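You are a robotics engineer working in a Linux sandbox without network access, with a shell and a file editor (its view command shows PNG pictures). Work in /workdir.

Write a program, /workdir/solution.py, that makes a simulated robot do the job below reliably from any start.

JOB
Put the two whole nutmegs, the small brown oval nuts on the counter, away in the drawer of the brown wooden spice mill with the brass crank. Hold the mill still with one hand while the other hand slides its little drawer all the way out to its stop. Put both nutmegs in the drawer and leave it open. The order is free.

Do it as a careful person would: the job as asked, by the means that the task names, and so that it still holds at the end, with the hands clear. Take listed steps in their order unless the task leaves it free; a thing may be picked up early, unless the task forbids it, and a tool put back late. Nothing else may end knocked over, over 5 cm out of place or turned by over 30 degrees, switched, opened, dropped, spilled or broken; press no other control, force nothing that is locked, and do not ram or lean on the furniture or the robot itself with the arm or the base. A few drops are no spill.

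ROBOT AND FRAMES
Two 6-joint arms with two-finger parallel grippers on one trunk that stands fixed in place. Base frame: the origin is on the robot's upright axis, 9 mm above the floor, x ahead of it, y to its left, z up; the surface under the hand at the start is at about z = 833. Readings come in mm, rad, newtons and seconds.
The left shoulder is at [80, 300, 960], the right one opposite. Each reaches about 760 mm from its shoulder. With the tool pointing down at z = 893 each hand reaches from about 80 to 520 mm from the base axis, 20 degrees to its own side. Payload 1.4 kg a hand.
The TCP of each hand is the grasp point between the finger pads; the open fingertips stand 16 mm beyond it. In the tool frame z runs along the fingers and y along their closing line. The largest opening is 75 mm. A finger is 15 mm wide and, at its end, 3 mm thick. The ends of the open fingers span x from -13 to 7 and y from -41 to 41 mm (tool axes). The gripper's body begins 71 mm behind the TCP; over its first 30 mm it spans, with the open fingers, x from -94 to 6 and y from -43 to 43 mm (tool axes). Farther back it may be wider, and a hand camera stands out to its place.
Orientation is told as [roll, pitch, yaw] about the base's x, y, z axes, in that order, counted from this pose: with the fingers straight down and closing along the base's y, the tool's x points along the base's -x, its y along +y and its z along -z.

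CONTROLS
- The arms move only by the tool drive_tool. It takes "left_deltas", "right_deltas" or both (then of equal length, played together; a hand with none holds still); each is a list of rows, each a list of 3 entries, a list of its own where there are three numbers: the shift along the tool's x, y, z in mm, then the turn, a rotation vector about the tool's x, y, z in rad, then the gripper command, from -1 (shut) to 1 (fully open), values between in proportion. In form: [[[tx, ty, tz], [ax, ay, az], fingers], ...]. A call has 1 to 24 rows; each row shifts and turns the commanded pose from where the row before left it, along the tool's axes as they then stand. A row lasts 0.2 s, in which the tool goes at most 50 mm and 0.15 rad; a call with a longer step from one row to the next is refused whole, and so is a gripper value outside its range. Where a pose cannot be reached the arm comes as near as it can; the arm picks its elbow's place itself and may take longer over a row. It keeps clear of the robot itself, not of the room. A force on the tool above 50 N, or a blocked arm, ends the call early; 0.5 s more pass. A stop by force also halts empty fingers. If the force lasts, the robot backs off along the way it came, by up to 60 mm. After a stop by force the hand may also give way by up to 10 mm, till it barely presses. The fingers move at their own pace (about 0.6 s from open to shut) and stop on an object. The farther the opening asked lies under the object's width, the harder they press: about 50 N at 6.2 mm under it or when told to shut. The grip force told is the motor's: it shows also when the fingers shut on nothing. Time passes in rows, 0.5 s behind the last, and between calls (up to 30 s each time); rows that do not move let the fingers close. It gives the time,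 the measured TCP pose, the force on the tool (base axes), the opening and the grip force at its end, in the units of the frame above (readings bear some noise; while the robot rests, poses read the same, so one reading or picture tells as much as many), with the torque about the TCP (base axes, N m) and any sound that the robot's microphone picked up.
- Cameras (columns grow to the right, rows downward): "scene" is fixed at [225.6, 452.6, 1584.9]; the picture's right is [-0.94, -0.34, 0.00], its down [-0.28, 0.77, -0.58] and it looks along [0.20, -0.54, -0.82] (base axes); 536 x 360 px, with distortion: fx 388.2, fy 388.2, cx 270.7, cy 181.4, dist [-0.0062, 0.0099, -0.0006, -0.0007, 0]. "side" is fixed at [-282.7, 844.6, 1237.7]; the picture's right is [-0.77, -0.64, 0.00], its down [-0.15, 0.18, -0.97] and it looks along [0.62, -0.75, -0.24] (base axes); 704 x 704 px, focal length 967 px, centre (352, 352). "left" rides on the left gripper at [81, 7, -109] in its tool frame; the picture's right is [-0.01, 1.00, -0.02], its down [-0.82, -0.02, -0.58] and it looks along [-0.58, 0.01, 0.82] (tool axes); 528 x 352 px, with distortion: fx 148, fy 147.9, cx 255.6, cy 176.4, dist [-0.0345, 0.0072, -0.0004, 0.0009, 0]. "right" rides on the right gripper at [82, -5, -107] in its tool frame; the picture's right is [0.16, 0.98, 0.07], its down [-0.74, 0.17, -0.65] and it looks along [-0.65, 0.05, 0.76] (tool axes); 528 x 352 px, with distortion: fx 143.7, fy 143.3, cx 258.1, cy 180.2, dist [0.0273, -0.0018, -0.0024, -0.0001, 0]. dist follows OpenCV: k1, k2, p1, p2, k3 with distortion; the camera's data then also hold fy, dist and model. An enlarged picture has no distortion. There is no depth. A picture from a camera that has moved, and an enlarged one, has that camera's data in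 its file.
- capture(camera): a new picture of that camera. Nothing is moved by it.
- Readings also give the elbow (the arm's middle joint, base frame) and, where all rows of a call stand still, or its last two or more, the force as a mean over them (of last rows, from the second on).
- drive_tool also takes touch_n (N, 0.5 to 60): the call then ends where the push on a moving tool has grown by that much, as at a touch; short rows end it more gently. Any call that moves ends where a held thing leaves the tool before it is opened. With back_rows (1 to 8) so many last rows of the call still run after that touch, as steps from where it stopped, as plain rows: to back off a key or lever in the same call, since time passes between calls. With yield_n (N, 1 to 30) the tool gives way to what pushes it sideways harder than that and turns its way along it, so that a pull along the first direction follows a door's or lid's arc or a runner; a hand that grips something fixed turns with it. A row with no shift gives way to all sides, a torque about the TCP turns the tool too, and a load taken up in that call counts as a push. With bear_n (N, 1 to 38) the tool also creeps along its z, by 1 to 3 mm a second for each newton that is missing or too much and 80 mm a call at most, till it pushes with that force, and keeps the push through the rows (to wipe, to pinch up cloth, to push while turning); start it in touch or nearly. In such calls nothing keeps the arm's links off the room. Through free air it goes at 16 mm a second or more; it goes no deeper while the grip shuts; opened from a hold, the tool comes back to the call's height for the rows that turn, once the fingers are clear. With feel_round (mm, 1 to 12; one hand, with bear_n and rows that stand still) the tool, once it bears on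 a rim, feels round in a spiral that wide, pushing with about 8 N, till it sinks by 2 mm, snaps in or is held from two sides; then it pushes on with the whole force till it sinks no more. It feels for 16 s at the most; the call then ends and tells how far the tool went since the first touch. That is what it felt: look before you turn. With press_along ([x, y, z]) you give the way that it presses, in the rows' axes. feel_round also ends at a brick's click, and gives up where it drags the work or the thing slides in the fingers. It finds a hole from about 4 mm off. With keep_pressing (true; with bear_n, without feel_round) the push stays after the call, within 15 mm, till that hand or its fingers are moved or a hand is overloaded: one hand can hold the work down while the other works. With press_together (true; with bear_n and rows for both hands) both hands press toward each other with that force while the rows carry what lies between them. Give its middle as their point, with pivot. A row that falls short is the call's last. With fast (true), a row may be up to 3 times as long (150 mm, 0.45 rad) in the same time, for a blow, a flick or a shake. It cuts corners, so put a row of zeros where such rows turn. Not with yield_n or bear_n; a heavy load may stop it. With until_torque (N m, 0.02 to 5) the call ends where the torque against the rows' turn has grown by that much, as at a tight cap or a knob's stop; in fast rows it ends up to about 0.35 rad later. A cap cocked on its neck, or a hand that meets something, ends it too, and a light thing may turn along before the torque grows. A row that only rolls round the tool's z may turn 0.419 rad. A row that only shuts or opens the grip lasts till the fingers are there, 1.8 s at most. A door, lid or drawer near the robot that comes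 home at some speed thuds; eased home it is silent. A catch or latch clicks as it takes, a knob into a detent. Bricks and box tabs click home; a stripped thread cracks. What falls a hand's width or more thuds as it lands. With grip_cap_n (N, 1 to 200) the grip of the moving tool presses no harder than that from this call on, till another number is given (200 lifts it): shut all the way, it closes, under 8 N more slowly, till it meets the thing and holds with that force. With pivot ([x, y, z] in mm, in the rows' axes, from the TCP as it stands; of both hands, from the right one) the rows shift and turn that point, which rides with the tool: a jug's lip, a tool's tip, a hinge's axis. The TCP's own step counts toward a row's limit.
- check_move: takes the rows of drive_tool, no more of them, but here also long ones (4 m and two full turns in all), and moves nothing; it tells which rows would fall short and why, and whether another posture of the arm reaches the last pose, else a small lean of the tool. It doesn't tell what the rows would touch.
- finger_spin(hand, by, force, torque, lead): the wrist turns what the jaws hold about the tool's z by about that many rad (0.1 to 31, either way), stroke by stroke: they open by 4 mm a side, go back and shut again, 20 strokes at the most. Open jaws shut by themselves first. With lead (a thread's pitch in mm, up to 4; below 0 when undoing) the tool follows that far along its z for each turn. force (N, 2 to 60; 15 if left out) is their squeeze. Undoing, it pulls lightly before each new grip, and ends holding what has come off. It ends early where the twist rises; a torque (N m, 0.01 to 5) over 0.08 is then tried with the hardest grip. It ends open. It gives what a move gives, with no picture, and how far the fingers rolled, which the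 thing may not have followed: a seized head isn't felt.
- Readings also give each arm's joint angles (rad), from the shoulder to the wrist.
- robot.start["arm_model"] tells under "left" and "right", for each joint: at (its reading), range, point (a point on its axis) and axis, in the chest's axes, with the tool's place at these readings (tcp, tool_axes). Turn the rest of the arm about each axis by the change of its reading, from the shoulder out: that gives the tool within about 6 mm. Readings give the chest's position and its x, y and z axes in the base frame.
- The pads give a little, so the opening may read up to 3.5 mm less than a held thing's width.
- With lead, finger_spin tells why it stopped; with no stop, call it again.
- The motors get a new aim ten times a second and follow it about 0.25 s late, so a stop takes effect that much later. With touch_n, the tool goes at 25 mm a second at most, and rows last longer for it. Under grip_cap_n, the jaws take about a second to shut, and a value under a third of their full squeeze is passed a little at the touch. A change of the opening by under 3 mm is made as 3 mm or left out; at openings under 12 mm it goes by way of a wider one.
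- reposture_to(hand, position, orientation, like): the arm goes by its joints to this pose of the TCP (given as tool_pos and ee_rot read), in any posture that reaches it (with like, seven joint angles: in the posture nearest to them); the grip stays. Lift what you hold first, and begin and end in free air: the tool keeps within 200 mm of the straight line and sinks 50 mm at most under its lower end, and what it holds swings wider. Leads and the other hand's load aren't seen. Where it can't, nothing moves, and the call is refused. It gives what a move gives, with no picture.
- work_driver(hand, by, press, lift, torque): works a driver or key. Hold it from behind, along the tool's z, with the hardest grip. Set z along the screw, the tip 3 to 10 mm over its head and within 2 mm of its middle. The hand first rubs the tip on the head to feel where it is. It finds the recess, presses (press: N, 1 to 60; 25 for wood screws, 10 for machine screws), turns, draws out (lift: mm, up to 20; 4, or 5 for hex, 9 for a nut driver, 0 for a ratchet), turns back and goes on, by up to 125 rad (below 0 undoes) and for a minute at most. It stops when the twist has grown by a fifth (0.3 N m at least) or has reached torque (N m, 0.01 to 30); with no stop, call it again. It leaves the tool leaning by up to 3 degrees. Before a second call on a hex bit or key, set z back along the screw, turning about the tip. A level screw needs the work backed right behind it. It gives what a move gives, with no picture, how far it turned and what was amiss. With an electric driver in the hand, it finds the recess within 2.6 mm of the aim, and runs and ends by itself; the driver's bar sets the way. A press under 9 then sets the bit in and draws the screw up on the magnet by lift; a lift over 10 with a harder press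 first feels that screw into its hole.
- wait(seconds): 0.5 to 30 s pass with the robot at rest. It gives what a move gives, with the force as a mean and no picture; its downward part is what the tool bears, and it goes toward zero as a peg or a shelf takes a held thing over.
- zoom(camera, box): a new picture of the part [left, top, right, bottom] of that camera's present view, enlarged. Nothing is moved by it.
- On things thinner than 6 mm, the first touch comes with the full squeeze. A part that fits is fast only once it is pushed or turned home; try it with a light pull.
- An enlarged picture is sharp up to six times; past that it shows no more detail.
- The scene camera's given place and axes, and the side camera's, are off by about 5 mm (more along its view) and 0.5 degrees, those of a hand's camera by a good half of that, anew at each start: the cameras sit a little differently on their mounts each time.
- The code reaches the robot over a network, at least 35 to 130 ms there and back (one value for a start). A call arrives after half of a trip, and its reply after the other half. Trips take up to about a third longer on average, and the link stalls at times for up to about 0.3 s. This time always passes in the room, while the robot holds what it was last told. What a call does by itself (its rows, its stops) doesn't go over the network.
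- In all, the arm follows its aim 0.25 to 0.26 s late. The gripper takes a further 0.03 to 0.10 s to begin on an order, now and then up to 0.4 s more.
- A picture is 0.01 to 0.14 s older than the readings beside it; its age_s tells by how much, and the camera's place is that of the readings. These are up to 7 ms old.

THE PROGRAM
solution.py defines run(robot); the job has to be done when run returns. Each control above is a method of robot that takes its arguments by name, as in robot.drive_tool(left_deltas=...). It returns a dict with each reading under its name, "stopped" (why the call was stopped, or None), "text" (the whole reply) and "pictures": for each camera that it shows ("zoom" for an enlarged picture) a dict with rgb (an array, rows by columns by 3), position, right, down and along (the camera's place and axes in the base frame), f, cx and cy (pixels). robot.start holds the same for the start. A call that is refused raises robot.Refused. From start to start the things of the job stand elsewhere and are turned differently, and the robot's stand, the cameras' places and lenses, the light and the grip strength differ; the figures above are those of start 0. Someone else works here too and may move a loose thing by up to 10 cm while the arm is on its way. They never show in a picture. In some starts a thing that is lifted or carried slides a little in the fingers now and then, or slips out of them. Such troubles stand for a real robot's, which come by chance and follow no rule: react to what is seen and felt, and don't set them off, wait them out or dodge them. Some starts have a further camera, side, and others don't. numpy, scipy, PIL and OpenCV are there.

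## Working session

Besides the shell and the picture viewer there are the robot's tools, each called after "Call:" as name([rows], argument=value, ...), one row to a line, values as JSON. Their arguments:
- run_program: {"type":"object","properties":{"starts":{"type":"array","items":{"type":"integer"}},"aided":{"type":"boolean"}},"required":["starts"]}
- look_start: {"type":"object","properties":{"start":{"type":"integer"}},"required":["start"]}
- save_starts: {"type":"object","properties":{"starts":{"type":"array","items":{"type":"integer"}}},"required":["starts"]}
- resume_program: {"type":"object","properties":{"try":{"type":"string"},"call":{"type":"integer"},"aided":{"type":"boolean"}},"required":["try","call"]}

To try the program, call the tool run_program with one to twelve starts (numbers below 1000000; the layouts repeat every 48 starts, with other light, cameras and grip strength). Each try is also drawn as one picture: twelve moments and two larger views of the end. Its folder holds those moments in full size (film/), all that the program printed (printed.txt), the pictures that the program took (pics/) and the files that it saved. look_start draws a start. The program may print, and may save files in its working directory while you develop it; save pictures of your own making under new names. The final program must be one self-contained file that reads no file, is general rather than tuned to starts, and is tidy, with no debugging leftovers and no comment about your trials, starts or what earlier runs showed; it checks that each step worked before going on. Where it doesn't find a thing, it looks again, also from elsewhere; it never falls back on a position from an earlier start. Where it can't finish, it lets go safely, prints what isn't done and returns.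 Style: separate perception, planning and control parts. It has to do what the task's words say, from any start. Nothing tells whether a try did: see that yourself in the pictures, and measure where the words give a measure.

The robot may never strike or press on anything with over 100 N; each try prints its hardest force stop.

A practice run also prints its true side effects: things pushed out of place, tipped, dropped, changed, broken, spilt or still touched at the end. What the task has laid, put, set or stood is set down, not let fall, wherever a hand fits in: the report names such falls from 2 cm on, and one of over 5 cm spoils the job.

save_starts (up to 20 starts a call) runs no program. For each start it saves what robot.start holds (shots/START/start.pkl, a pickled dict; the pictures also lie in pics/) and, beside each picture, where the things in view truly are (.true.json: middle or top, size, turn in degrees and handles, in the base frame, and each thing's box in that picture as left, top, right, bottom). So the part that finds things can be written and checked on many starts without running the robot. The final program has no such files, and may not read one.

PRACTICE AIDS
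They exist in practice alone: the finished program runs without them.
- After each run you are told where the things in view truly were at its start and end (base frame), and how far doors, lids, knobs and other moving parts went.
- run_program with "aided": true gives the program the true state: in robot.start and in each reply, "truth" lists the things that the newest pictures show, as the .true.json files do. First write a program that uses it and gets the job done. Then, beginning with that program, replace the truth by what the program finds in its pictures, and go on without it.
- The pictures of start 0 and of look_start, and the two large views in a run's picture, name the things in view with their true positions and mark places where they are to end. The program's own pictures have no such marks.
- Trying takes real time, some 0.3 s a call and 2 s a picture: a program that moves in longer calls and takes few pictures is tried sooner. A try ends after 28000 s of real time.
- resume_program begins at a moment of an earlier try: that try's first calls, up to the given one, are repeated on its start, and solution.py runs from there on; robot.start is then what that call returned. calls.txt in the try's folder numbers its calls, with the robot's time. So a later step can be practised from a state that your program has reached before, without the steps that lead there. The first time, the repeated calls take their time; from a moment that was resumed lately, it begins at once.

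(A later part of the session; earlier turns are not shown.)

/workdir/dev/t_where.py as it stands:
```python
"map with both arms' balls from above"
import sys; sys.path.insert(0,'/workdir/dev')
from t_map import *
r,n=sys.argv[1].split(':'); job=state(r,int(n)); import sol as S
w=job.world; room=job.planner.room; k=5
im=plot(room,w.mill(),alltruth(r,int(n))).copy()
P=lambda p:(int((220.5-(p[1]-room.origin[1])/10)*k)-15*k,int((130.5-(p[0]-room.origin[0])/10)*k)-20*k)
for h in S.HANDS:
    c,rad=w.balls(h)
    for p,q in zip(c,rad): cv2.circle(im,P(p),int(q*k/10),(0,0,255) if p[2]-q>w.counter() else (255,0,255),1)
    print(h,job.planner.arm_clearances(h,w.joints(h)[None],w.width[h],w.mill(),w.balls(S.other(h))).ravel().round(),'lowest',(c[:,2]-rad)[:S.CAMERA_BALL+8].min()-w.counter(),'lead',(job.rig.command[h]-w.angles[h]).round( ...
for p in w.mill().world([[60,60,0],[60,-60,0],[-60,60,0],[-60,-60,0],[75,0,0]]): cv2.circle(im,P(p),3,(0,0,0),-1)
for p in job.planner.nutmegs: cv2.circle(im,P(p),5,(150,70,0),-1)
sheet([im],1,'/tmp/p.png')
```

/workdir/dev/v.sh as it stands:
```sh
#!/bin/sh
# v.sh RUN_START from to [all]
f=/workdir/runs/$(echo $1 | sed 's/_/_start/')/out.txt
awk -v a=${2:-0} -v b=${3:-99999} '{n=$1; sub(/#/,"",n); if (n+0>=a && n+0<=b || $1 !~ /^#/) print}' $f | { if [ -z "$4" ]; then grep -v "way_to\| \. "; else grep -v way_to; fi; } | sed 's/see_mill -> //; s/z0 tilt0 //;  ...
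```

Call:
run_program(starts=[307,317,240,241,242,244,245,246,248,250,252,253], aided=true)

```text
start 307: the program ran to its end; ended at 436 s after 351 calls; force stops 0; side effects: honey jar was pushed out of place; picture: runs/023_start307/film.png
truly, at the start (base frame, mm): spice mill middle [639.0, -360.0, 1045.0], turned -141.0 degrees; spice mill drawer middle [625.0, -344.0, 993.0], slid to 0.0 (shut 0.0, open 74.0); nutmeg middle [694.0, 9.0, 974.0], turned 146.0 degrees; nutmeg middle [519.0, -148.0, 974.0], turned 34.0 degrees; olive oil bottle middle [276.0, 600.0, 1105.0], turned -86.0 degrees; bag of nuts middle [643.0, 433.0, 1070.0], turned -38.0 degrees; honey jar middle [558.0, -28.0, 1014.0], turned -24.0 degrees; salt bottle middle [428.0, 633.0, 1069.0], turned -106.0 degrees; spice mill crank middle [598.0, -393.0, 1150.0], turned to 0.0 degrees (shut 0.0, open 360.0); lid middle [558.0, -28.0, 1061.0], turned -24.0 degrees; wide drawer cabinet top drawer middle [726.0, 193.0, 798.0], slid to 0.0 (shut 0.0, open 547.0); box of cake mix middle [699.0, 186.0, 1061.0], turned -29.0 degrees
truly, at the end (base frame, mm): spice mill middle [625.0, -361.0, 1045.0], turned -141.0 degrees; spice mill drawer middle [565.0, -288.0, 993.0], slid to 73.6 (shut 0.0, open 74.0); nutmeg middle [557.0, -316.0, 992.0], turned 40.0 degrees; spice mill drawer top [575.0, -300.0, 983.0], turned -141.0 degrees; nutmeg middle [590.0, -288.0, 993.0], turned -24.0 degrees; olive oil bottle middle [276.0, 600.0, 1105.0], turned -86.0 degrees; salt bottle middle [428.0, 633.0, 1069.0], turned -106.0 degrees; spice mill crank middle [582.0, -391.0, 1150.0], turned to -5.0 degrees (shut 0.0, open 360.0); honey jar middle [500.0, -35.0, 1014.0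], turned -30.0 degrees; lid middle [500.0, -35.0, 1061.0], turned -30.0 degrees; slotted spoon middle [313.0, 732.0, 1135.0], turned 118.0 degrees; cooking spoon middle [372.0, 714.0, 1142.0], turned -152.0 degrees; wood utensil crock middle [351.0, 752.0, 1063.0], turned 4.0 degrees; bag of nuts middle [643.0, 433.0, 1070.0], turned -38.0 degrees
truly, parts that move: spice mill drawer slides from 0 (shut) to 74 (open) mm: 0 at the start, 0 to 73.6 on the way, 73.6 at the end; spice mill crank turns from 0 (shut) to 360 (open) degrees: 0 at the start, -5.2 to 0.1 on the way, -5 at the end; wide drawer cabinet top drawer slides from 0 (shut) to 547 (open) mm: 0 at the start, 0 to 0 on the way, 0 at the end; rice cooker cook button slides from 0 (shut) to 2 (open) mm: -0 at the start, -0 to -0 on the way, -0 at the end; open-bay cabinet drawer slides from 0 (shut) to 547 (open) mm: 0 at the start, 0 to 0 on the way, 0 at the end; blender speed dial turns from 0 (shut) to 120 (open) degrees: 0 at the start, 0 to 0 on the way, 0 at the end
Setback: stopped in row 7 (right hand): the held thing left the tool; the commanded pose is now the measured one.
Setback: no hand can take a nutmeg to the drawer.

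start 317: the program ran to its end; ended at 240 s after 185 calls; force stops 0; side effects: none; picture: runs/023_start317/film.png
truly, at the start (base frame, mm): spice mill middle [522.0, -154.0, 962.0], turned -144.0 degrees; spice mill drawer middle [511.0, -138.0, 915.0], slid to 0.0 (shut 0.0, open 67.0); nutmeg middle [704.0, 129.0, 897.0], turned 129.0 degrees; spice mill drawer top [519.0, -149.0, 905.0], turned -144.0 degrees; nutmeg middle [436.0, 230.0, 897.0], turned -70.0 degrees; can of green lentils middle [545.0, 174.0, 945.0], turned 74.0 degrees; slice of bread middle [427.0, -700.0, 909.0]; strawberry middle [543.0, -469.0, 906.0], turned 65.0 degrees; strawberry middle [562.0, -424.0, 906.0], turned -165.0 degrees; strawberry middle [586.0, -476.0, 907.0], turned 113.0 degrees; spice mill crank middle [483.0, -182.0, 1059.0], turned to 0.0 degrees (shut 0.0, open 360.0); berry dish middle [592.0, -451.0, 900.0], turned -5.0 degrees; bottle of fish sauce middle [613.0, 45.0, 984.0], turned 108.0 degrees; strawberry middle [612.0, -429.0, 907.0], turned -29.0 degrees; slice of bread middle [418.0, -815.0, 909.0]; bread board middle [418.0, -814.0, 895.0], turned -5.0 degrees
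truly, at the end (base frame, mm): spice mill middle [522.0, -155.0, 962.0], turned -146.0 degrees; spice mill drawer middle [473.0, -83.0, 915.0], slid to 67.4 (shut 0.0, open 67.0); nutmeg middle [493.0, -67.0, 914.0], turned 144.0 degrees; spice mill drawer top [481.0, -95.0, 905.0], turned -146.0 degrees; nutmeg middle [473.0, -84.0, 914.0], turned -163.0 degrees; can of green lentils middle [545.0, 174.0, 945.0], turned 74.0 degrees; spice mill crank middle [482.0, -182.0, 1059.0], turned to -0.0 degrees (shut 0.0, open 360.0); strawberry middle [562.0, -424.0, 906.0], turned -165.0 degrees; slice of bread middle [427.0, -700.0, 909.0]; strawberry middle [586.0, -476.0, 907.0], turned 113.0 degrees; berry dish middle [592.0, -451.0, 900.0], turned -5.0 degrees; strawberry middle [612.0, -429.0, 907.0], turned -29.0 degrees
truly, parts that move: spice mill drawer slides from 0 (shut) to 67 (open) mm: 0 at the start, 0 to 67.5 on the way, 67.4 at the end; spice mill crank turns from 0 (shut) to 360 (open) degrees: 0 at the start, 0 to 0 on the way, -0 at the end; rice cooker cook button slides from 0 (shut) to 1 (open) mm: -0 at the start, -0 to -0 on the way, -0 at the end; open-bay cabinet drawer slides from 0 (shut) to 501 (open) mm: 0 at the start, 0 to 0 on the way, 0 at the end; blender speed dial turns from 0 (shut) to 120 (open) degrees: 0 at the start, 0 to 0 on the way, 0 at the end; wide drawer cabinet top drawer slides from 0 (shut) to 501 (open) mm: 0 at the start, 0 to 0 on the way, 0 at the end

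start 240: the program ran to its end; ended at 268 s after 214 calls; force stops 0; side effects: none; picture: runs/023_start240/film.png
truly, at the start (base frame, mm): spice mill middle [495.0, -110.0, 903.0], turned 164.0 degrees; spice mill drawer middle [501.0, -92.0, 858.0], slid to 0.0 (shut 0.0, open 64.0); nutmeg middle [544.0, 32.0, 842.0], turned -157.0 degrees; spice mill drawer top [497.0, -105.0, 849.0], turned 164.0 degrees; nutmeg middle [487.0, 114.0, 842.0], turned 153.0 degrees; bag of nuts middle [500.0, 463.0, 926.0], turned -41.0 degrees; bottle of fabric softener middle [588.0, 230.0, 948.0], turned 162.0 degrees; bottle of sesame oil middle [630.0, -258.0, 906.0], turned 63.0 degrees; spice mill crank middle [451.0, -97.0, 996.0], turned to 0.0 degrees (shut 0.0, open 360.0); wide drawer cabinet top drawer middle [560.0, 249.0, 688.0], slid to 0.0 (shut 0.0, open 479.0); open-bay cabinet drawer middle [568.0, -347.0, 688.0], slid to 0.0 (shut 0.0, open 479.0); strawberry middle [556.0, -548.0, 850.0], turned -159.0 degrees; strawberry middle [542.0, -592.0, 850.0], turned 71.0 degrees; strawberry middle [604.0, -548.0, 851.0], turned -23.0 degrees; berry dish middle [587.0, -571.0, 844.0], turned 1.0 degrees; strawberry middle [584.0, -595.0, 851.0], turned 119.0 degrees
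truly, at the end (base frame, mm): spice mill middle [494.0, -107.0, 903.0], turned 167.0 degrees; spice mill drawer middle [513.0, -25.0, 858.0], slid to 64.5 (shut 0.0, open 64.0); nutmeg middle [526.0, -48.0, 858.0], turned 138.0 degrees; spice mill drawer top [510.0, -39.0, 849.0], turned 167.0 degrees; nutmeg middle [504.0, -26.0, 858.0], turned 150.0 degrees; olive oil bottle middle [186.0, 626.0, 957.0], turned -89.0 degrees; spice mill crank middle [450.0, -95.0, 996.0], turned to -1.2 degrees (shut 0.0, open 360.0); bag of nuts middle [500.0, 463.0, 926.0], turned -41.0 degrees; bottle of fabric softener middle [588.0, 230.0, 948.0], turned 162.0 degrees; bottle of sesame oil middle [630.0, -258.0, 906.0], turned 63.0 degrees; strawberry middle [556.0, -548.0, 850.0], turned -159.0 degrees; strawberry middle [542.0, -592.0, 850.0], turned 71.0 degrees
truly, parts that move: spice mill drawer slides from 0 (shut) to 64 (open) mm: 0 at the start, 0 to 64.5 on the way, 64.5 at the end; spice mill crank turns from 0 (shut) to 360 (open) degrees: 0 at the start, -1.2 to 0 on the way, -1.2 at the end; wide drawer cabinet top drawer slides from 0 (shut) to 479 (open) mm: 0 at the start, 0 to 0 on the way, 0 at the end; open-bay cabinet drawer slides from 0 (shut) to 479 (open) mm: 0 at the start, 0 to 0 on the way, 0 at the end; rice cooker cook button slides from 0 (shut) to 1 (open) mm: -0 at the start, -0 to -0 on the way, -0 at the end; wide drawer cabinet middle drawer slides from 0 (shut) to 479 (open) mm: 0 at the start, 0 to 0 on the way, 0 at the end; blender speed dial turns from 0 (shut) to 120 (open) degrees: 0 at the start, 0 to 0 on the way, 0 at the end

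start 241: the program ran to its end; ended at 257 s after 196 calls; force stops 0; side effects: none; picture: runs/023_start241/film.png
truly, at the start (base frame, mm): spice mill middle [555.0, -78.0, 950.0], turned -83.0 degrees; spice mill drawer middle [535.0, -80.0, 903.0], slid to 0.0 (shut 0.0, open 67.0); nutmeg middle [633.0, 220.0, 886.0], turned -28.0 degrees; spice mill drawer top [549.0, -78.0, 894.0], turned -83.0 degrees; nutmeg middle [544.0, 229.0, 886.0], turned 72.0 degrees; jar of cinnamon middle [533.0, 109.0, 924.0], turned 101.0 degrees; strawberry middle [612.0, -384.0, 894.0], turned 68.0 degrees; strawberry middle [628.0, -338.0, 894.0], turned -162.0 degrees; spice mill crank middle [561.0, -125.0, 1047.0], turned to 0.0 degrees (shut 0.0, open 360.0); strawberry middle [655.0, -389.0, 895.0], turned 116.0 degrees; berry dish middle [659.0, -364.0, 888.0], turned -2.0 degrees; strawberry middle [678.0, -340.0, 895.0], turned -26.0 degrees; slice of bread middle [508.0, -621.0, 898.0]; strawberry middle [699.0, -385.0, 892.0], turned 81.0 degrees; open-bay cabinet drawer middle [648.0, -129.0, 725.0], slid to 0.0 (shut 0.0, open 501.0); wide drawer cabinet top drawer middle [666.0, 495.0, 725.0], slid to 0.0 (shut 0.0, open 501.0)
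truly, at the end (base frame, mm): spice mill middle [551.0, -85.0, 950.0], turned -80.0 degrees; spice mill drawer middle [465.0, -101.0, 903.0], slid to 67.4 (shut 0.0, open 67.0); nutmeg middle [492.0, -79.0, 903.0], turned -45.0 degrees; spice mill drawer top [479.0, -98.0, 894.0], turned -80.0 degrees; nutmeg middle [459.0, -116.0, 903.0], turned 104.0 degrees; jar of cinnamon middle [533.0, 109.0, 924.0], turned 101.0 degrees; slice of bread middle [508.0, -621.0, 898.0]; strawberry middle [612.0, -384.0, 894.0], turned 68.0 degrees
truly, parts that move: spice mill drawer slides from 0 (shut) to 67 (open) mm: 0 at the start, 0 to 67.4 on the way, 67.4 at the end; spice mill crank turns from 0 (shut) to 360 (open) degrees: 0 at the start, 0 to 0.4 on the way, 0.4 at the end; open-bay cabinet drawer slides from 0 (shut) to 501 (open) mm: 0 at the start, 0 to 0 on the way, 0 at the end; wide drawer cabinet top drawer slides from 0 (shut) to 501 (open) mm: 0 at the start, 0 to 0 on the way, 0 at the end; rice cooker cook button slides from 0 (shut) to 1 (open) mm: -0 at the start, -0 to -0 on the way, -0 at the end; blender speed dial turns from 0 (shut) to 120 (open) degrees: 0 at the start, 0 to 0 on the way, 0 at the end; blender jug beater turns from 0 (shut) to 360 (open) degrees: 0 at the start, 0 to 0 on the way, 0 at the end

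start 242: the program ran to its end; ended at 198 s after 169 calls; force stops 0; side effects: none; picture: runs/023_start242/film.png
truly, at the start (base frame, mm): spice mill middle [517.0, -65.0, 935.0], turned 164.0 degrees; spice mill drawer middle [523.0, -46.0, 889.0], slid to 0.0 (shut 0.0, open 66.0); nutmeg middle [586.0, 168.0, 872.0], turned -65.0 degrees; spice mill drawer top [519.0, -60.0, 880.0], turned 164.0 degrees; nutmeg middle [469.0, 84.0, 872.0], turned -95.0 degrees; wide drawer cabinet top drawer middle [633.0, 323.0, 714.0], slid to 0.0 (shut 0.0, open 491.0); bag of nuts middle [564.0, 540.0, 958.0], turned -40.0 degrees; spice mill crank middle [472.0, -53.0, 1031.0], turned to 0.0 degrees (shut 0.0, open 360.0); open-bay cabinet drawer middle [658.0, -288.0, 714.0], slid to 0.0 (shut 0.0, open 491.0); strawberry middle [652.0, -494.0, 880.0], turned -158.0 degrees; strawberry middle [639.0, -540.0, 880.0], turned 72.0 degrees; berry dish middle [684.0, -517.0, 875.0], turned 2.0 degrees; strawberry middle [701.0, -493.0, 881.0], turned -22.0 degrees; strawberry middle [681.0, -542.0, 881.0], turned 120.0 degrees; strawberry middle [725.0, -535.0, 878.0], turned 85.0 degrees; blender speed dial middle [836.0, -370.0, 943.0], turned to 0.0 degrees (shut 0.0, open 120.0)
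truly, at the end (base frame, mm): spice mill middle [519.0, -65.0, 935.0], turned 162.0 degrees; spice mill drawer middle [545.0, 16.0, 889.0], slid to 66.1 (shut 0.0, open 66.0); nutmeg middle [541.0, 1.0, 890.0], turned -86.0 degrees; spice mill drawer top [541.0, 3.0, 880.0], turned 162.0 degrees; nutmeg middle [558.0, 14.0, 889.0], turned -146.0 degrees; spice mill crank middle [475.0, -51.0, 1031.0], turned to -0.0 degrees (shut 0.0, open 360.0); bag of nuts middle [564.0, 540.0, 958.0], turned -40.0 degrees
truly, parts that move: spice mill drawer slides from 0 (shut) to 66 (open) mm: 0 at the start, 0 to 66.1 on the way, 66.1 at the end; wide drawer cabinet top drawer slides from 0 (shut) to 491 (open) mm: 0 at the start, 0 to 0 on the way, 0 at the end; spice mill crank turns from 0 (shut) to 360 (open) degrees: 0 at the start, 0 to 0 on the way, -0 at the end; open-bay cabinet drawer slides from 0 (shut) to 491 (open) mm: 0 at the start, 0 to 0 on the way, 0 at the end; blender speed dial turns from 0 (shut) to 120 (open) degrees: 0 at the start, 0 to 0 on the way, 0 at the end; rice cooker cook button slides from 0 (shut) to 1 (open) mm: -0 at the start, -0 to -0 on the way, -0 at the end; wide drawer cabinet middle drawer slides from 0 (shut) to 491 (open) mm: 0 at the start, 0 to 0 on the way, 0 at the end

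start 244: the program ran to its end; ended at 298 s after 230 calls; force stops 0; side effects: none; picture: runs/023_start244/film.png
truly, at the start (base frame, mm): spice mill middle [582.0, -93.0, 927.0], turned 45.0 degrees; spice mill drawer middle [595.0, -107.0, 881.0], slid to 0.0 (shut 0.0, open 66.0); nutmeg middle [648.0, 62.0, 864.0], turned 148.0 degrees; spice mill drawer top [586.0, -97.0, 871.0], turned 45.0 degrees; nutmeg middle [558.0, 45.0, 864.0], turned 107.0 degrees; strawberry middle [550.0, -494.0, 872.0], turned -162.0 degrees; open-bay cabinet drawer middle [569.0, -289.0, 706.0], slid to 0.0 (shut 0.0, open 492.0); wide drawer cabinet top drawer middle [585.0, 323.0, 706.0], slid to 0.0 (shut 0.0, open 492.0); strawberry middle [533.0, -539.0, 872.0], turned 68.0 degrees; bag of nuts middle [531.0, 545.0, 950.0], turned -44.0 degrees; strawberry middle [599.0, -497.0, 873.0], turned -26.0 degrees; berry dish middle [580.0, -520.0, 866.0], turned -2.0 degrees; strawberry middle [576.0, -544.0, 873.0], turned 116.0 degrees; strawberry middle [620.0, -541.0, 870.0], turned 81.0 degrees; bottle of stain remover middle [735.0, 223.0, 949.0], turned 90.0 degrees; spice mill crank middle [615.0, -60.0, 1022.0], turned to 0.0 degrees (shut 0.0, open 360.0)
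truly, at the end (base frame, mm): spice mill middle [583.0, -93.0, 927.0], turned 44.0 degrees; spice mill drawer middle [642.0, -154.0, 881.0], slid to 66.2 (shut 0.0, open 66.0); nutmeg middle [641.0, -163.0, 880.0], turned 147.0 degrees; spice mill drawer top [633.0, -145.0, 871.0], turned 44.0 degrees; nutmeg middle [659.0, -146.0, 880.0], turned 36.0 degrees; bag of nuts middle [531.0, 545.0, 950.0], turned -44.0 degrees; olive oil bottle middle [216.0, 724.0, 982.0], turned -92.0 degrees; strawberry middle [550.0, -494.0, 872.0], turned -162.0 degrees; strawberry middle [533.0, -539.0, 872.0], turned 68.0 degrees; salt bottle middle [355.0, 741.0, 949.0], turned -112.0 degrees
truly, parts that move: spice mill drawer slides from 0 (shut) to 66 (open) mm: 0 at the start, 0 to 66.2 on the way, 66.2 at the end; open-bay cabinet drawer slides from 0 (shut) to 492 (open) mm: 0 at the start, 0 to 0 on the way, 0 at the end; wide drawer cabinet top drawer slides from 0 (shut) to 492 (open) mm: 0 at the start, 0 to 0 on the way, 0 at the end; spice mill crank turns from 0 (shut) to 360 (open) degrees: 0 at the start, 0 to 0 on the way, 0 at the end; blender speed dial turns from 0 (shut) to 120 (open) degrees: 0 at the start, 0 to 0 on the way, 0 at the end; rice cooker cook button slides from 0 (shut) to 1 (open) mm: -0 at the start, -0 to -0 on the way, -0 at the end; blender jug beater turns from 0 (shut) to 360 (open) degrees: 0 at the start, 0 to 0 on the way, 0 at the end

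start 245: the program ran to its end; ended at 328 s after 243 calls; force stops 0; side effects: none; picture: runs/023_start245/film.png
truly, at the start (base frame, mm): spice mill middle [555.0, -105.0, 1024.0], turned -43.0 degrees; spice mill drawer middle [541.0, -121.0, 973.0], slid to 0.0 (shut 0.0, open 73.0); nutmeg middle [632.0, 253.0, 954.0], turned -176.0 degrees; spice mill drawer top [551.0, -110.0, 962.0], turned -43.0 degrees; nutmeg middle [592.0, 158.0, 954.0], turned 10.0 degrees; can of soup middle [614.0, -410.0, 1004.0], turned 1.0 degrees; spice mill crank middle [593.0, -140.0, 1128.0], turned to 0.0 degrees (shut 0.0, open 360.0); open-bay cabinet drawer middle [779.0, -210.0, 781.0], slid to 0.0 (shut 0.0, open 539.0); strawberry middle [781.0, -436.0, 963.0], turned -156.0 degrees; strawberry middle [768.0, -487.0, 963.0], turned 74.0 degrees
truly, at the end (base frame, mm): spice mill middle [556.0, -107.0, 1024.0], turned -40.0 degrees; spice mill drawer middle [495.0, -179.0, 973.0], slid to 72.5 (shut 0.0, open 73.0); nutmeg middle [507.0, -194.0, 973.0], turned -151.0 degrees; spice mill drawer top [505.0, -167.0, 962.0], turned -40.0 degrees; nutmeg middle [491.0, -162.0, 972.0], turned 53.0 degrees; can of soup middle [614.0, -410.0, 1004.0], turned 1.0 degrees; spice mill crank middle [595.0, -141.0, 1128.0], turned to 0.1 degrees (shut 0.0, open 360.0)
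truly, parts that move: spice mill drawer slides from 0 (shut) to 73 (open) mm: 0 at the start, 0 to 72.6 on the way, 72.5 at the end; spice mill crank turns from 0 (shut) to 360 (open) degrees: 0 at the start, 0 to 0.1 on the way, 0.1 at the end; open-bay cabinet drawer slides from 0 (shut) to 539 (open) mm: 0 at the start, 0 to 0 on the way, 0 at the end; wide drawer cabinet top drawer slides from 0 (shut) to 539 (open) mm: 0 at the start, 0 to 0 on the way, 0 at the end; blender speed dial turns from 0 (shut) to 120 (open) degrees: 0 at the start, 0 to 0 on the way, 0 at the end

start 246: the program ran to its end; ended at 369 s after 293 calls; force stops 0; side effects: none; picture: runs/023_start246/film.png
truly, at the start (base frame, mm): spice mill middle [460.0, 305.0, 1052.0], turned 135.0 degrees; spice mill drawer middle [476.0, 320.0, 1000.0], slid to 0.0 (shut 0.0, open 75.0); nutmeg middle [551.0, 463.0, 981.0], turned 62.0 degrees; nutmeg middle [488.0, 566.0, 981.0], turned 148.0 degrees; spice mill crank middle [423.0, 342.0, 1160.0], turned to 0.0 degrees (shut 0.0, open 360.0); wide drawer cabinet top drawer middle [352.0, 733.0, 802.0], slid to 0.0 (shut 0.0, open 555.0); bag of nuts middle [129.0, 862.0, 1078.0], turned 3.0 degrees
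truly, at the end (base frame, mm): spice mill middle [475.0, 328.0, 1052.0], turned 123.0 degrees; spice mill drawer middle [556.0, 381.0, 1000.0], slid to 74.7 (shut 0.0, open 75.0); nutmeg middle [511.0, 377.0, 999.0], turned 52.0 degrees; spice mill drawer top [543.0, 372.0, 989.0], turned 123.0 degrees; nutmeg middle [555.0, 388.0, 999.0], turned -66.0 degrees; spice mill crank middle [446.0, 373.0, 1160.0], turned to -0.2 degrees (shut 0.0, open 360.0)
truly, parts that move: spice mill drawer slides from 0 (shut) to 75 (open) mm: 0 at the start, 0 to 74.7 on the way, 74.7 at the end; spice mill crank turns from 0 (shut) to 360 (open) degrees: 0 at the start, -0.2 to 0 on the way, -0.2 at the end; wide drawer cabinet top drawer slides from 0 (shut) to 555 (open) mm: 0 at the start, 0 to 0 on the way, 0 at the end; open-bay cabinet drawer slides from 0 (shut) to 555 (open) mm: 0 at the start, 0 to 0 on the way, 0 at the end; rice cooker cook button slides from 0 (shut) to 2 (open) mm: -0 at the start, -0 to -0 on the way, -0 at the end

start 248: the program ran to its end; ended at 340 s after 290 calls; force stops 0; side effects: none; picture: runs/023_start248/film.png
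truly, at the start (base frame, mm): spice mill middle [510.0, -202.0, 952.0], turned 74.0 degrees; spice mill drawer middle [529.0, -207.0, 905.0], slid to 0.0 (shut 0.0, open 67.0); nutmeg middle [639.0, 10.0, 887.0], turned 153.0 degrees; spice mill drawer top [516.0, -203.0, 895.0], turned 74.0 degrees; nutmeg middle [436.0, 85.0, 887.0], turned -1.0 degrees; spice mill crank middle [523.0, -156.0, 1048.0], turned to 0.0 degrees (shut 0.0, open 360.0); bag of nuts middle [531.0, 539.0, 975.0], turned -41.0 degrees; wide drawer cabinet top drawer middle [597.0, 317.0, 727.0], slid to 0.0 (shut 0.0, open 498.0); mug middle [595.0, 161.0, 923.0], turned 138.0 degrees; open-bay cabinet drawer middle [611.0, -303.0, 727.0], slid to 0.0 (shut 0.0, open 498.0); strawberry middle [602.0, -512.0, 896.0], turned -159.0 degrees; strawberry middle [587.0, -559.0, 896.0], turned 71.0 degrees; berry dish middle [634.0, -537.0, 890.0], turned 1.0 degrees; strawberry middle [651.0, -512.0, 897.0], turned -23.0 degrees; strawberry middle [630.0, -562.0, 897.0], turned 119.0 degrees; olive oil bottle middle [203.0, 705.0, 1007.0], turned -89.0 degrees
truly, at the end (base frame, mm): spice mill middle [510.0, -201.0, 952.0], turned 75.0 degrees; spice mill drawer middle [594.0, -224.0, 905.0], slid to 67.1 (shut 0.0, open 67.0); nutmeg middle [586.0, -200.0, 904.0], turned 64.0 degrees; spice mill drawer top [580.0, -220.0, 895.0], turned 75.0 degrees; nutmeg middle [585.0, -223.0, 904.0], turned 161.0 degrees; spice mill crank middle [523.0, -155.0, 1048.0], turned to 0.0 degrees (shut 0.0, open 360.0); olive oil bottle middle [203.0, 705.0, 1007.0], turned -89.0 degrees; bag of nuts middle [531.0, 539.0, 975.0], turned -41.0 degrees; salt bottle middle [342.0, 729.0, 974.0], turned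 -109.0 degrees; mug middle [595.0, 161.0, 923.0], turned 138.0 degrees
truly, parts that move: spice mill drawer slides from 0 (shut) to 67 (open) mm: 0 at the start, 0 to 67.1 on the way, 67.1 at the end; spice mill crank turns from 0 (shut) to 360 (open) degrees: 0 at the start, 0 to 0 on the way, 0 at the end; wide drawer cabinet top drawer slides from 0 (shut) to 498 (open) mm: 0 at the start, 0 to 0 on the way, 0 at the end; open-bay cabinet drawer slides from 0 (shut) to 498 (open) mm: 0 at the start, 0 to 0 on the way, 0 at the end; blender speed dial turns from 0 (shut) to 120 (open) degrees: 0 at the start, 0 to 0 on the way, 0 at the end; rice cooker cook button slides from 0 (shut) to 1 (open) mm: -0 at the start, -0 to -0 on the way, -0 at the end

start 250: the program ran to its end; ended at 304 s after 266 calls; force stops 0; side effects: none; picture: runs/023_start250/film.png
truly, at the start (base frame, mm): spice mill middle [403.0, -232.0, 965.0], turned 92.0 degrees; spice mill drawer middle [423.0, -232.0, 917.0], slid to 0.0 (shut 0.0, open 68.0); nutmeg middle [581.0, 71.0, 900.0], turned 118.0 degrees; spice mill drawer top [409.0, -232.0, 908.0], turned 92.0 degrees; nutmeg middle [412.0, 66.0, 900.0], turned 51.0 degrees; can of stout middle [391.0, -464.0, 963.0], turned 108.0 degrees; spice mill crank middle [402.0, -184.0, 1063.0], turned to 0.0 degrees (shut 0.0, open 360.0); strawberry middle [559.0, -564.0, 908.0], turned 70.0 degrees; strawberry middle [575.0, -517.0, 908.0], turned -160.0 degrees; can of sliced peaches middle [660.0, 241.0, 944.0], turned 21.0 degrees; bag of nuts middle [535.0, 552.0, 989.0], turned -42.0 degrees; strawberry middle [603.0, -568.0, 910.0], turned 118.0 degrees; berry dish middle [607.0, -543.0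, 902.0], turned 0.0 degrees; strawberry middle [625.0, -518.0, 910.0], turned -24.0 degrees; slice of bread middle [459.0, -805.0, 912.0]; wide drawer cabinet top drawer middle [595.0, 325.0, 737.0], slid to 0.0 (shut 0.0, open 506.0)
truly, at the end (base frame, mm): spice mill middle [415.0, -233.0, 965.0], turned 92.0 degrees; spice mill drawer middle [503.0, -230.0, 917.0], slid to 68.1 (shut 0.0, open 68.0); nutmeg middle [493.0, -219.0, 918.0], turned 41.0 degrees; spice mill drawer top [488.0, -231.0, 908.0], turned 92.0 degrees; nutmeg middle [516.0, -227.0, 917.0], turned -16.0 degrees; can of stout middle [391.0, -464.0, 963.0], turned 108.0 degrees; spice mill crank middle [413.0, -184.0, 1063.0], turned to -0.2 degrees (shut 0.0, open 360.0); bag of nuts middle [535.0, 552.0, 989.0], turned -42.0 degrees; olive oil bottle middle [207.0, 730.0, 1022.0], turned -90.0 degrees; strawberry middle [575.0, -517.0, 908.0], turned -160.0 degrees; strawberry middle [559.0, -564.0, 908.0], turned 70.0 degrees; salt bottle middle [350.0, 750.0, 988.0], turned -110.0 degrees
truly, parts that move: spice mill drawer slides from 0 (shut) to 68 (open) mm: 0 at the start, 0 to 68.1 on the way, 68.1 at the end; spice mill crank turns from 0 (shut) to 360 (open) degrees: 0 at the start, -0.2 to 0 on the way, -0.2 at the end; wide drawer cabinet top drawer slides from 0 (shut) to 506 (open) mm: 0 at the start, 0 to 0 on the way, 0 at the end; open-bay cabinet drawer slides from 0 (shut) to 506 (open) mm: 0 at the start, 0 to 0 on the way, 0 at the end; blender speed dial turns from 0 (shut) to 120 (open) degrees: 0 at the start, 0 to 0 on the way, 0 at the end; rice cooker cook button slides from 0 (shut) to 1 (open) mm: -0 at the start, -0 to -0 on the way, -0 at the end

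start 252: the program ran to its end; ended at 219 s after 172 calls; force stops 0; side effects: none; picture: runs/023_start252/film.png
truly, at the start (base frame, mm): spice mill middle [580.0, 272.0, 1030.0], turned -24.0 degrees; spice mill drawer middle [572.0, 253.0, 979.0], slid to 0.0 (shut 0.0, open 73.0); nutmeg middle [477.0, 432.0, 960.0], turned -60.0 degrees; nutmeg middle [489.0, 502.0, 960.0], turned 79.0 degrees; green mug middle [347.0, 675.0, 998.0], turned 98.0 degrees; wide drawer cabinet top drawer middle [304.0, 759.0, 786.0], slid to 0.0 (shut 0.0, open 540.0); bag of nuts middle [82.0, 876.0, 1055.0], turned 5.0 degrees
truly, at the end (base frame, mm): spice mill middle [581.0, 272.0, 1030.0], turned -23.0 degrees; spice mill drawer middle [544.0, 185.0, 979.0], slid to 72.7 (shut 0.0, open 73.0); nutmeg middle [573.0, 188.0, 978.0], turned -92.0 degrees; spice mill drawer top [550.0, 199.0, 968.0], turned -23.0 degrees; nutmeg middle [539.0, 218.0, 978.0], turned 28.0 degrees; green mug middle [347.0, 675.0, 998.0], turned 98.0 degrees; spice mill crank middle [628.0, 252.0, 1134.0], turned to 0.0 degrees (shut 0.0, open 360.0)
truly, parts that move: spice mill drawer slides from 0 (shut) to 73 (open) mm: 0 at the start, 0 to 72.7 on the way, 72.7 at the end; wide drawer cabinet top drawer slides from 0 (shut) to 540 (open) mm: 0 at the start, 0 to 0 on the way, 0 at the end; spice mill crank turns from 0 (shut) to 360 (open) degrees: 0 at the start, 0 to 0 on the way, 0 at the end; rice cooker cook button slides from 0 (shut) to 2 (open) mm: -0 at the start, -0 to -0 on the way, -0 at the end; open-bay cabinet drawer slides from 0 (shut) to 540 (open) mm: 0 at the start, 0 to 0 on the way, 0 at the end; blender speed dial turns from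 0 (shut) to 120 (open) degrees: 0 at the start, 0 to 0 on the way, 0 at the end

start 253: the program ran to its end; ended at 594 s after 506 calls; force stops 0; side effects: none; picture: runs/023_start253/film.png
truly, at the start (base frame, mm): spice mill middle [478.0, -299.0, 1061.0], turned 79.0 degrees; spice mill drawer middle [500.0, -304.0, 1009.0], slid to 0.0 (shut 0.0, open 75.0); nutmeg middle [581.0, 80.0, 990.0], turned 157.0 degrees; spice mill drawer top [485.0, -301.0, 998.0], turned 79.0 degrees; nutmeg middle [599.0, 47.0, 990.0], turned -176.0 degrees; spice mill crank middle [489.0, -247.0, 1169.0], turned to 0.0 degrees (shut 0.0, open 360.0); strawberry middle [618.0, -655.0, 999.0], turned -167.0 degrees; strawberry middle [595.0, -704.0, 999.0], turned 63.0 degrees; bag of nuts middle [704.0, 517.0, 1087.0], turned -49.0 degrees
truly, at the end (base frame, mm): spice mill middle [479.0, -303.0, 1061.0], turned 78.0 degrees; spice mill drawer middle [573.0, -324.0, 1009.0], slid to 74.4 (shut 0.0, open 75.0); nutmeg middle [554.0, -330.0, 1008.0], turned 34.0 degrees; spice mill drawer top [558.0, -320.0, 998.0], turned 78.0 degrees; nutmeg middle [575.0, -352.0, 1008.0], turned 33.0 degrees; spice mill crank middle [491.0, -251.0, 1169.0], turned to -0.3 degrees (shut 0.0, open 360.0)
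truly, parts that move: spice mill drawer slides from 0 (shut) to 75 (open) mm: 0 at the start, 0 to 74.8 on the way, 74.4 at the end; spice mill crank turns from 0 (shut) to 360 (open) degrees: 0 at the start, -0.3 to 0.2 on the way, -0.3 at the end; wide drawer cabinet top drawer slides from 0 (shut) to 556 (open) mm: 0 at the start, 0 to 0 on the way, 0 at the end; open-bay cabinet drawer slides from 0 (shut) to 556 (open) mm: 0 at the start, 0 to 0 on the way, 0 at the end; blender speed dial turns from 0 (shut) to 120 (open) degrees: 0 at the start, 0 to 0 on the way, 0 at the end; rice cooker cook button slides from 0 (shut) to 2 (open) mm: -0 at the start, -0 to -0 on the way, -0 at the end
Setback: the left hand stays 7 mm short of its aim.
Setback: the drawer is not out to its stop.
```

```bash
cd /workdir; python dev/ev.py 023; python dev/ev.py 022
```

```text
023_240 L0: survey11 pick37 set56(fall 2) take66 pull77(mill@77 3mm +2°, drawer 64) rel140 pick145 set159(fall 13) pick174 set187(fall 1) | #214 END t 264.1 cpu 43
023_241 L1: survey11 take37(mill@49 4mm +4°) pull51(mill@61 4mm -1°, drawer 67) rel108 pick113 set130(fall 8) pick146 set167(fall 15) | #196 END t 251.8 cpu 40
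023_242 L2: survey11 take37(mill@46 2mm -1°) pull48(drawer 66) rel90 pick95 set109(fall 13) pick125 set141(fall 17) | #169 END t 193.6 cpu 36
023_244 L4: survey11 take37 pull46(drawer 66) rel103 pick110 set134(fall 28) pick151 set172(fall 2) pick185 set201(fall 32) | #230 END t 293.0 cpu 47
023_245 L5: survey11 take37(mill@49 2mm +3°) pull51(drawer 72) rel100 pick105 set122 pick132 set154(fall 1) pick170 set187(fall 1) pick198 set217(fall 1) | #243 END t 322.5 cpu 52
023_246 L6: survey11 take37(mill@46 2mm -2°) LIFT48 down72 pull83(drawer 74) LIFT131 down147 rel156 pick161 set175(fall 26) pick195 set215(fall 21) take232 LIFT245 down267 rel278 | #293 END t 366.3 cpu 58
023_248 L8: survey11 take41(mill@50 2mm +3°) LIFT52 down73 pull83(drawer 67) LIFT127 down147 rel157 pick162 set175(fall 13) pick193 set216(fall 2) take232 LIFT243 down266 rel274 | #290 END t 337.1 cpu 48
023_250 L10: survey11 take41 LIFT52 down72 pull82(drawer 68) LIFT126 down143 rel151 pick156 set169(fall 21) pick185 set198(fall 18) take213 LIFT222 down242 rel252 | #266 END t 301.8 cpu 47
023_252 L12: survey11 take37 pull47(drawer 72) rel95 pick100 set113(fall 15) pick130 set144(fall 21) | #172 END t 213.6 cpu 43
023_253 L13: survey11 take37 LIFT47 down66 LIFT78 down98 pull109 BACK121 pull134(drawer 60, mill@219 3mm -1°) BACK269 rel274 survey283 take295(mill@306 1mm +2°) pull308(drawer 14) LIFT352 down373 rel383 pick388 set404(fall 18) pick420 set435(fall 21) take451 LIFT461 down482 rel490 | #120 Setback: the left hand stays 7 mm short of its aim. #268 Setback: the drawer is not out to its stop. #506 END t 591.1 cpu 83
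023_307 L19: survey11 take41(mill@48 2mm +2°) LIFT50(crank -5) BACK53 rel60 survey69 take85 LIFT94 down114 pull125(drawer 73) LIFT166 down185 rel195 pick200 set214(fall 12) BACK230 survey239 ROLL251 survey267 pick279 set294(fall 1) pick307(LID@308 6mm -3°, HONEY JAR@308 6mm -3°) set325(fall 17) | #52 Setback: stopped in row 7 (right hand): the held thing left the tool; the commanded pose is now the measured one. #229 Setback: no hand can take a nutmeg to the drawer. #351 END t 431.7 cpu 63
023_317 L29: survey11 take41(mill@49 1mm -2°) pull51(drawer 67) rel107 pick112 set126(fall 1) pick141 set157(fall 15) | #185 END t 235.1 cpu 44
022_321 L33: survey11 take41 LIFT54 down75 rel85 take90 pull101(drawer 74) LIFT148 down167 rel178 pick183 set196(fall 13) pick211 set228(fall 17) take244 LIFT253 down271 rel283 | #299 END t 399.8 cpu 50
```

```bash
cd /workdir && dev/v.sh 023_307 40 57 all | cut -c1-170; dev/v.sh 023_307 249 268 all | cut -c1-150;  dev/v.sh 023_307 277 280 all | cut -c1-150; dev/v.sh 023_307 306 310 all | cut -c1-150; python dev/t_where.py 023_307:260
```

```text
#40 scene 211/0.95 [8.6 -0.9 -1.7] 
#40 right NO 0/0.00 0/0.00 
#40 left 99/0.98 [8.7 -1 -1.6] 
#40 side 269/0.94 [8.5 -0.4 -1.3] 
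#40 see_drawer -> -0.3 
#40 open_drawer 
 #40 opening -> r m-0.8 n2 d84 t29 
 #40 take_mill 
 #40 approach right merit -0.8 z[0.9 0.3 -0.4] y[-0.5 0.7 -0.5]
 #41  r n14 t66 [607.8 -303.9 1129.6] F [0.3 -0.7 1] w 26.1 0 
 #42 right 168/0.91 [12.1 0.8 -1.8] 
 #43  r n1 t67 [612.6 -300.3 1134] F [-6.4 -0.3 -3.7] w 26.1 0 
 #43 1.3 mm 0.1 
 #44 right 145/0.88 [12.3 0.6 -2] 
 #45  r n6 t69 [619.7 -311.3 1109.6] F [-1.7 0.9 1] w 26.1 0 
 #45 0.9 mm 0.3 
 #46 right 183/0.94 [12.9 0.5 -2.4] 
 #47  r n7 t71 [627 -324.3 1085.1] F [0.6 0.6 2.1] w 26.1 0 
 #47 0.5 mm 0.1 
 #48  r n3 t72 [628.2 -326.9 1085.6] F [-3.7 0.5 0.1] w 7.2 60 
 #49 right 158/0.97 @639,-362,-139 [13.3 1.9 -2.4] yaw-1 
 #49 carry_mill 
 #49 lift_mill 
 #50  r n24 t78 [629.4 -325.8 1089.6] F [-4.1 0.1 -11.2] w 7.2 60 
 #51  r n4 t79 [629.7 -324.9 1090.4] F [-5.9 0 -13] w 7.2 59 
 #52 ! r n7 t81 [646.3 -328.8 1238.7] F [-0.1 0.4 -1.5] w 0.0 46 stopped in row 7 (right hand): the held thing left the tool; the commanded pose is now the measured one
#52 PRINT Setback: stopped in row 7 (right hand): the held thing left the tool; the commanded pose is now the measured one.
#52 recover 
 #56 scene 168/0.95 @642,-361,-137 [15.1 1.1 -3] crank -5/360 
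 #57 side 272/0.94 [14.9 1.2 -2.8] crank -5/360 
 #249 chart -> [[14.0, 1.0, -0.0]] 
 #250  l n19 t310 [209.9 327.9 1029] F [1.4 1.8 2.2] w 0.0 46 
#250 errand -> None 
#250 roll_nutmeg ['left']
 #251 nutmeg -> True [14 1 -0.1] 
 #251 approach left merit -36.5 z[0.9 0.1 -0.4] y[-0.4 -0 -0.9]
 #252  l n23 t316 [684.2 8.2 1044.5] F [-8.1 4.7 -1.5] w 49.8 0 
 #253 nutmeg -> True [14.7 0.7 -0.2] 
 #254  l n1 t317 [686.1 5.1 1036.9] F [-5.7 4.9 -0.9] w 49.8 0 
 #254 1.9 mm 0.1 
 #255 nutmeg -> True [14.9 0.7 -0.2] 
 #256  l n5 t319 [702.9 5.2 1022.5] F [-1.7 0.9 0.3] w 49.8 0 
 #257  l n1 t320 [705.7 6 1020] F [4.8 -3.1 2.3] w 49.8 0 
 #257 1.2 mm 0.5 
 #258 nutmeg -> True [15 1.1 -0.1] 
 #259  l n7 t322 [723.1 8.6 1004.4] F [-9.1 4.4 -0.5] w 49.8 0 
 #260  l n4 t323 [726.7 7.1 1003.5] F [6.2 -2.9 2.9] w 49.8 0 
 #261  l n23 t328 [653.8 2.4 1000.1] F [5.7 -3.9 2.1] w 49.8 0 
 #262  l n5 t330 [654.9 3.2 1000.4] F [3.8 -2.2 1.2] w 49.8 0 
 #263  l n3 t331 [654.8 3.1 1000.5] F [2.9 -2 0.4] w 49.8 0 
 #264  l n7 t333 [653.8 3 1033.7] F [-0.4 0.9 -1.6] w 49.8 0 
 #265  l n1 t334 [653.8 2.2 1042.4] F [-2 2.5 -0.9] w 49.8 0 
 #265 2.4 mm 0.2 
 #265 answer_pull -> 0.0 
 #266  l n20 t339 [208.8 329.1 1029.5] F [0.1 -1.8 -1.7] w 49.8 0 
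 #266 survey (1,)
 #267 scene 235/0.90 slide 64.7 [13.9 1.6 -1.4] drawer 74/74 crank -5/360 
 #277 chart -> [[12.0, -1.0, 1.0]] 
 #278  l n12 t349 [208.8 326.7 1029.9] F [-1 1.4 0.8] w 0.0 45 
#278 errand -> (array([682.6, 1.4, 974.1]), 'left', array([540 , 90 , 974.1])) 
#278 pick_nutmeg ['left']
 #279 nutmeg -> True [10.9 -1.5 1] 
 #279 approach left merit -3.6 z[0.7 -0.4 -0.5] y[0.6 0.6 0.4]
 #280  l n19 t354 [642.7 19.8 1031.4] F [-12.2 6.2 -4.3] w 44.4 0 
#306  l n14 t391 [209.4 326.9 1029] F [2.5 -1.9 2.7] w 31.2 0 
#306 errand -> (array([541 , 88.3, 974.1]), 'right', None) 
#306 pick_nutmeg ['right']
 #307 nutmeg -> True [11.9 -1 0.6] 
 #307 approach right merit -0.8 z[0.6 0.5 -0.6] y[-0.5 0.8 0.1]
 #308  r n19 t396 [504 57.5 1035.9] F [-3.1 -2.4 0.1] w 45.0 0 
 #309 nutmeg -> True [12 -1.4 0.6] 
 #310  r n1 t397 [510.2 59.2 1030.9] F [0.1 1.3 2.1] w 45.0 0 
Setback: stopped in row 7 (right hand): the held thing left the tool; the commanded pose is now the measured one.
Setback: no hand can take a nutmeg to the drawer.
left [ -1.  89. 138. 351.] lowest 16.423615988638176 lead [-0.    0.03 -0.03  0.06 -0.   -0.  ]
right [ 95. 163. 543. 351.] lowest 51.30679503832084 lead [-0.    0.01  0.01  0.   -0.01 -0.01]
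```

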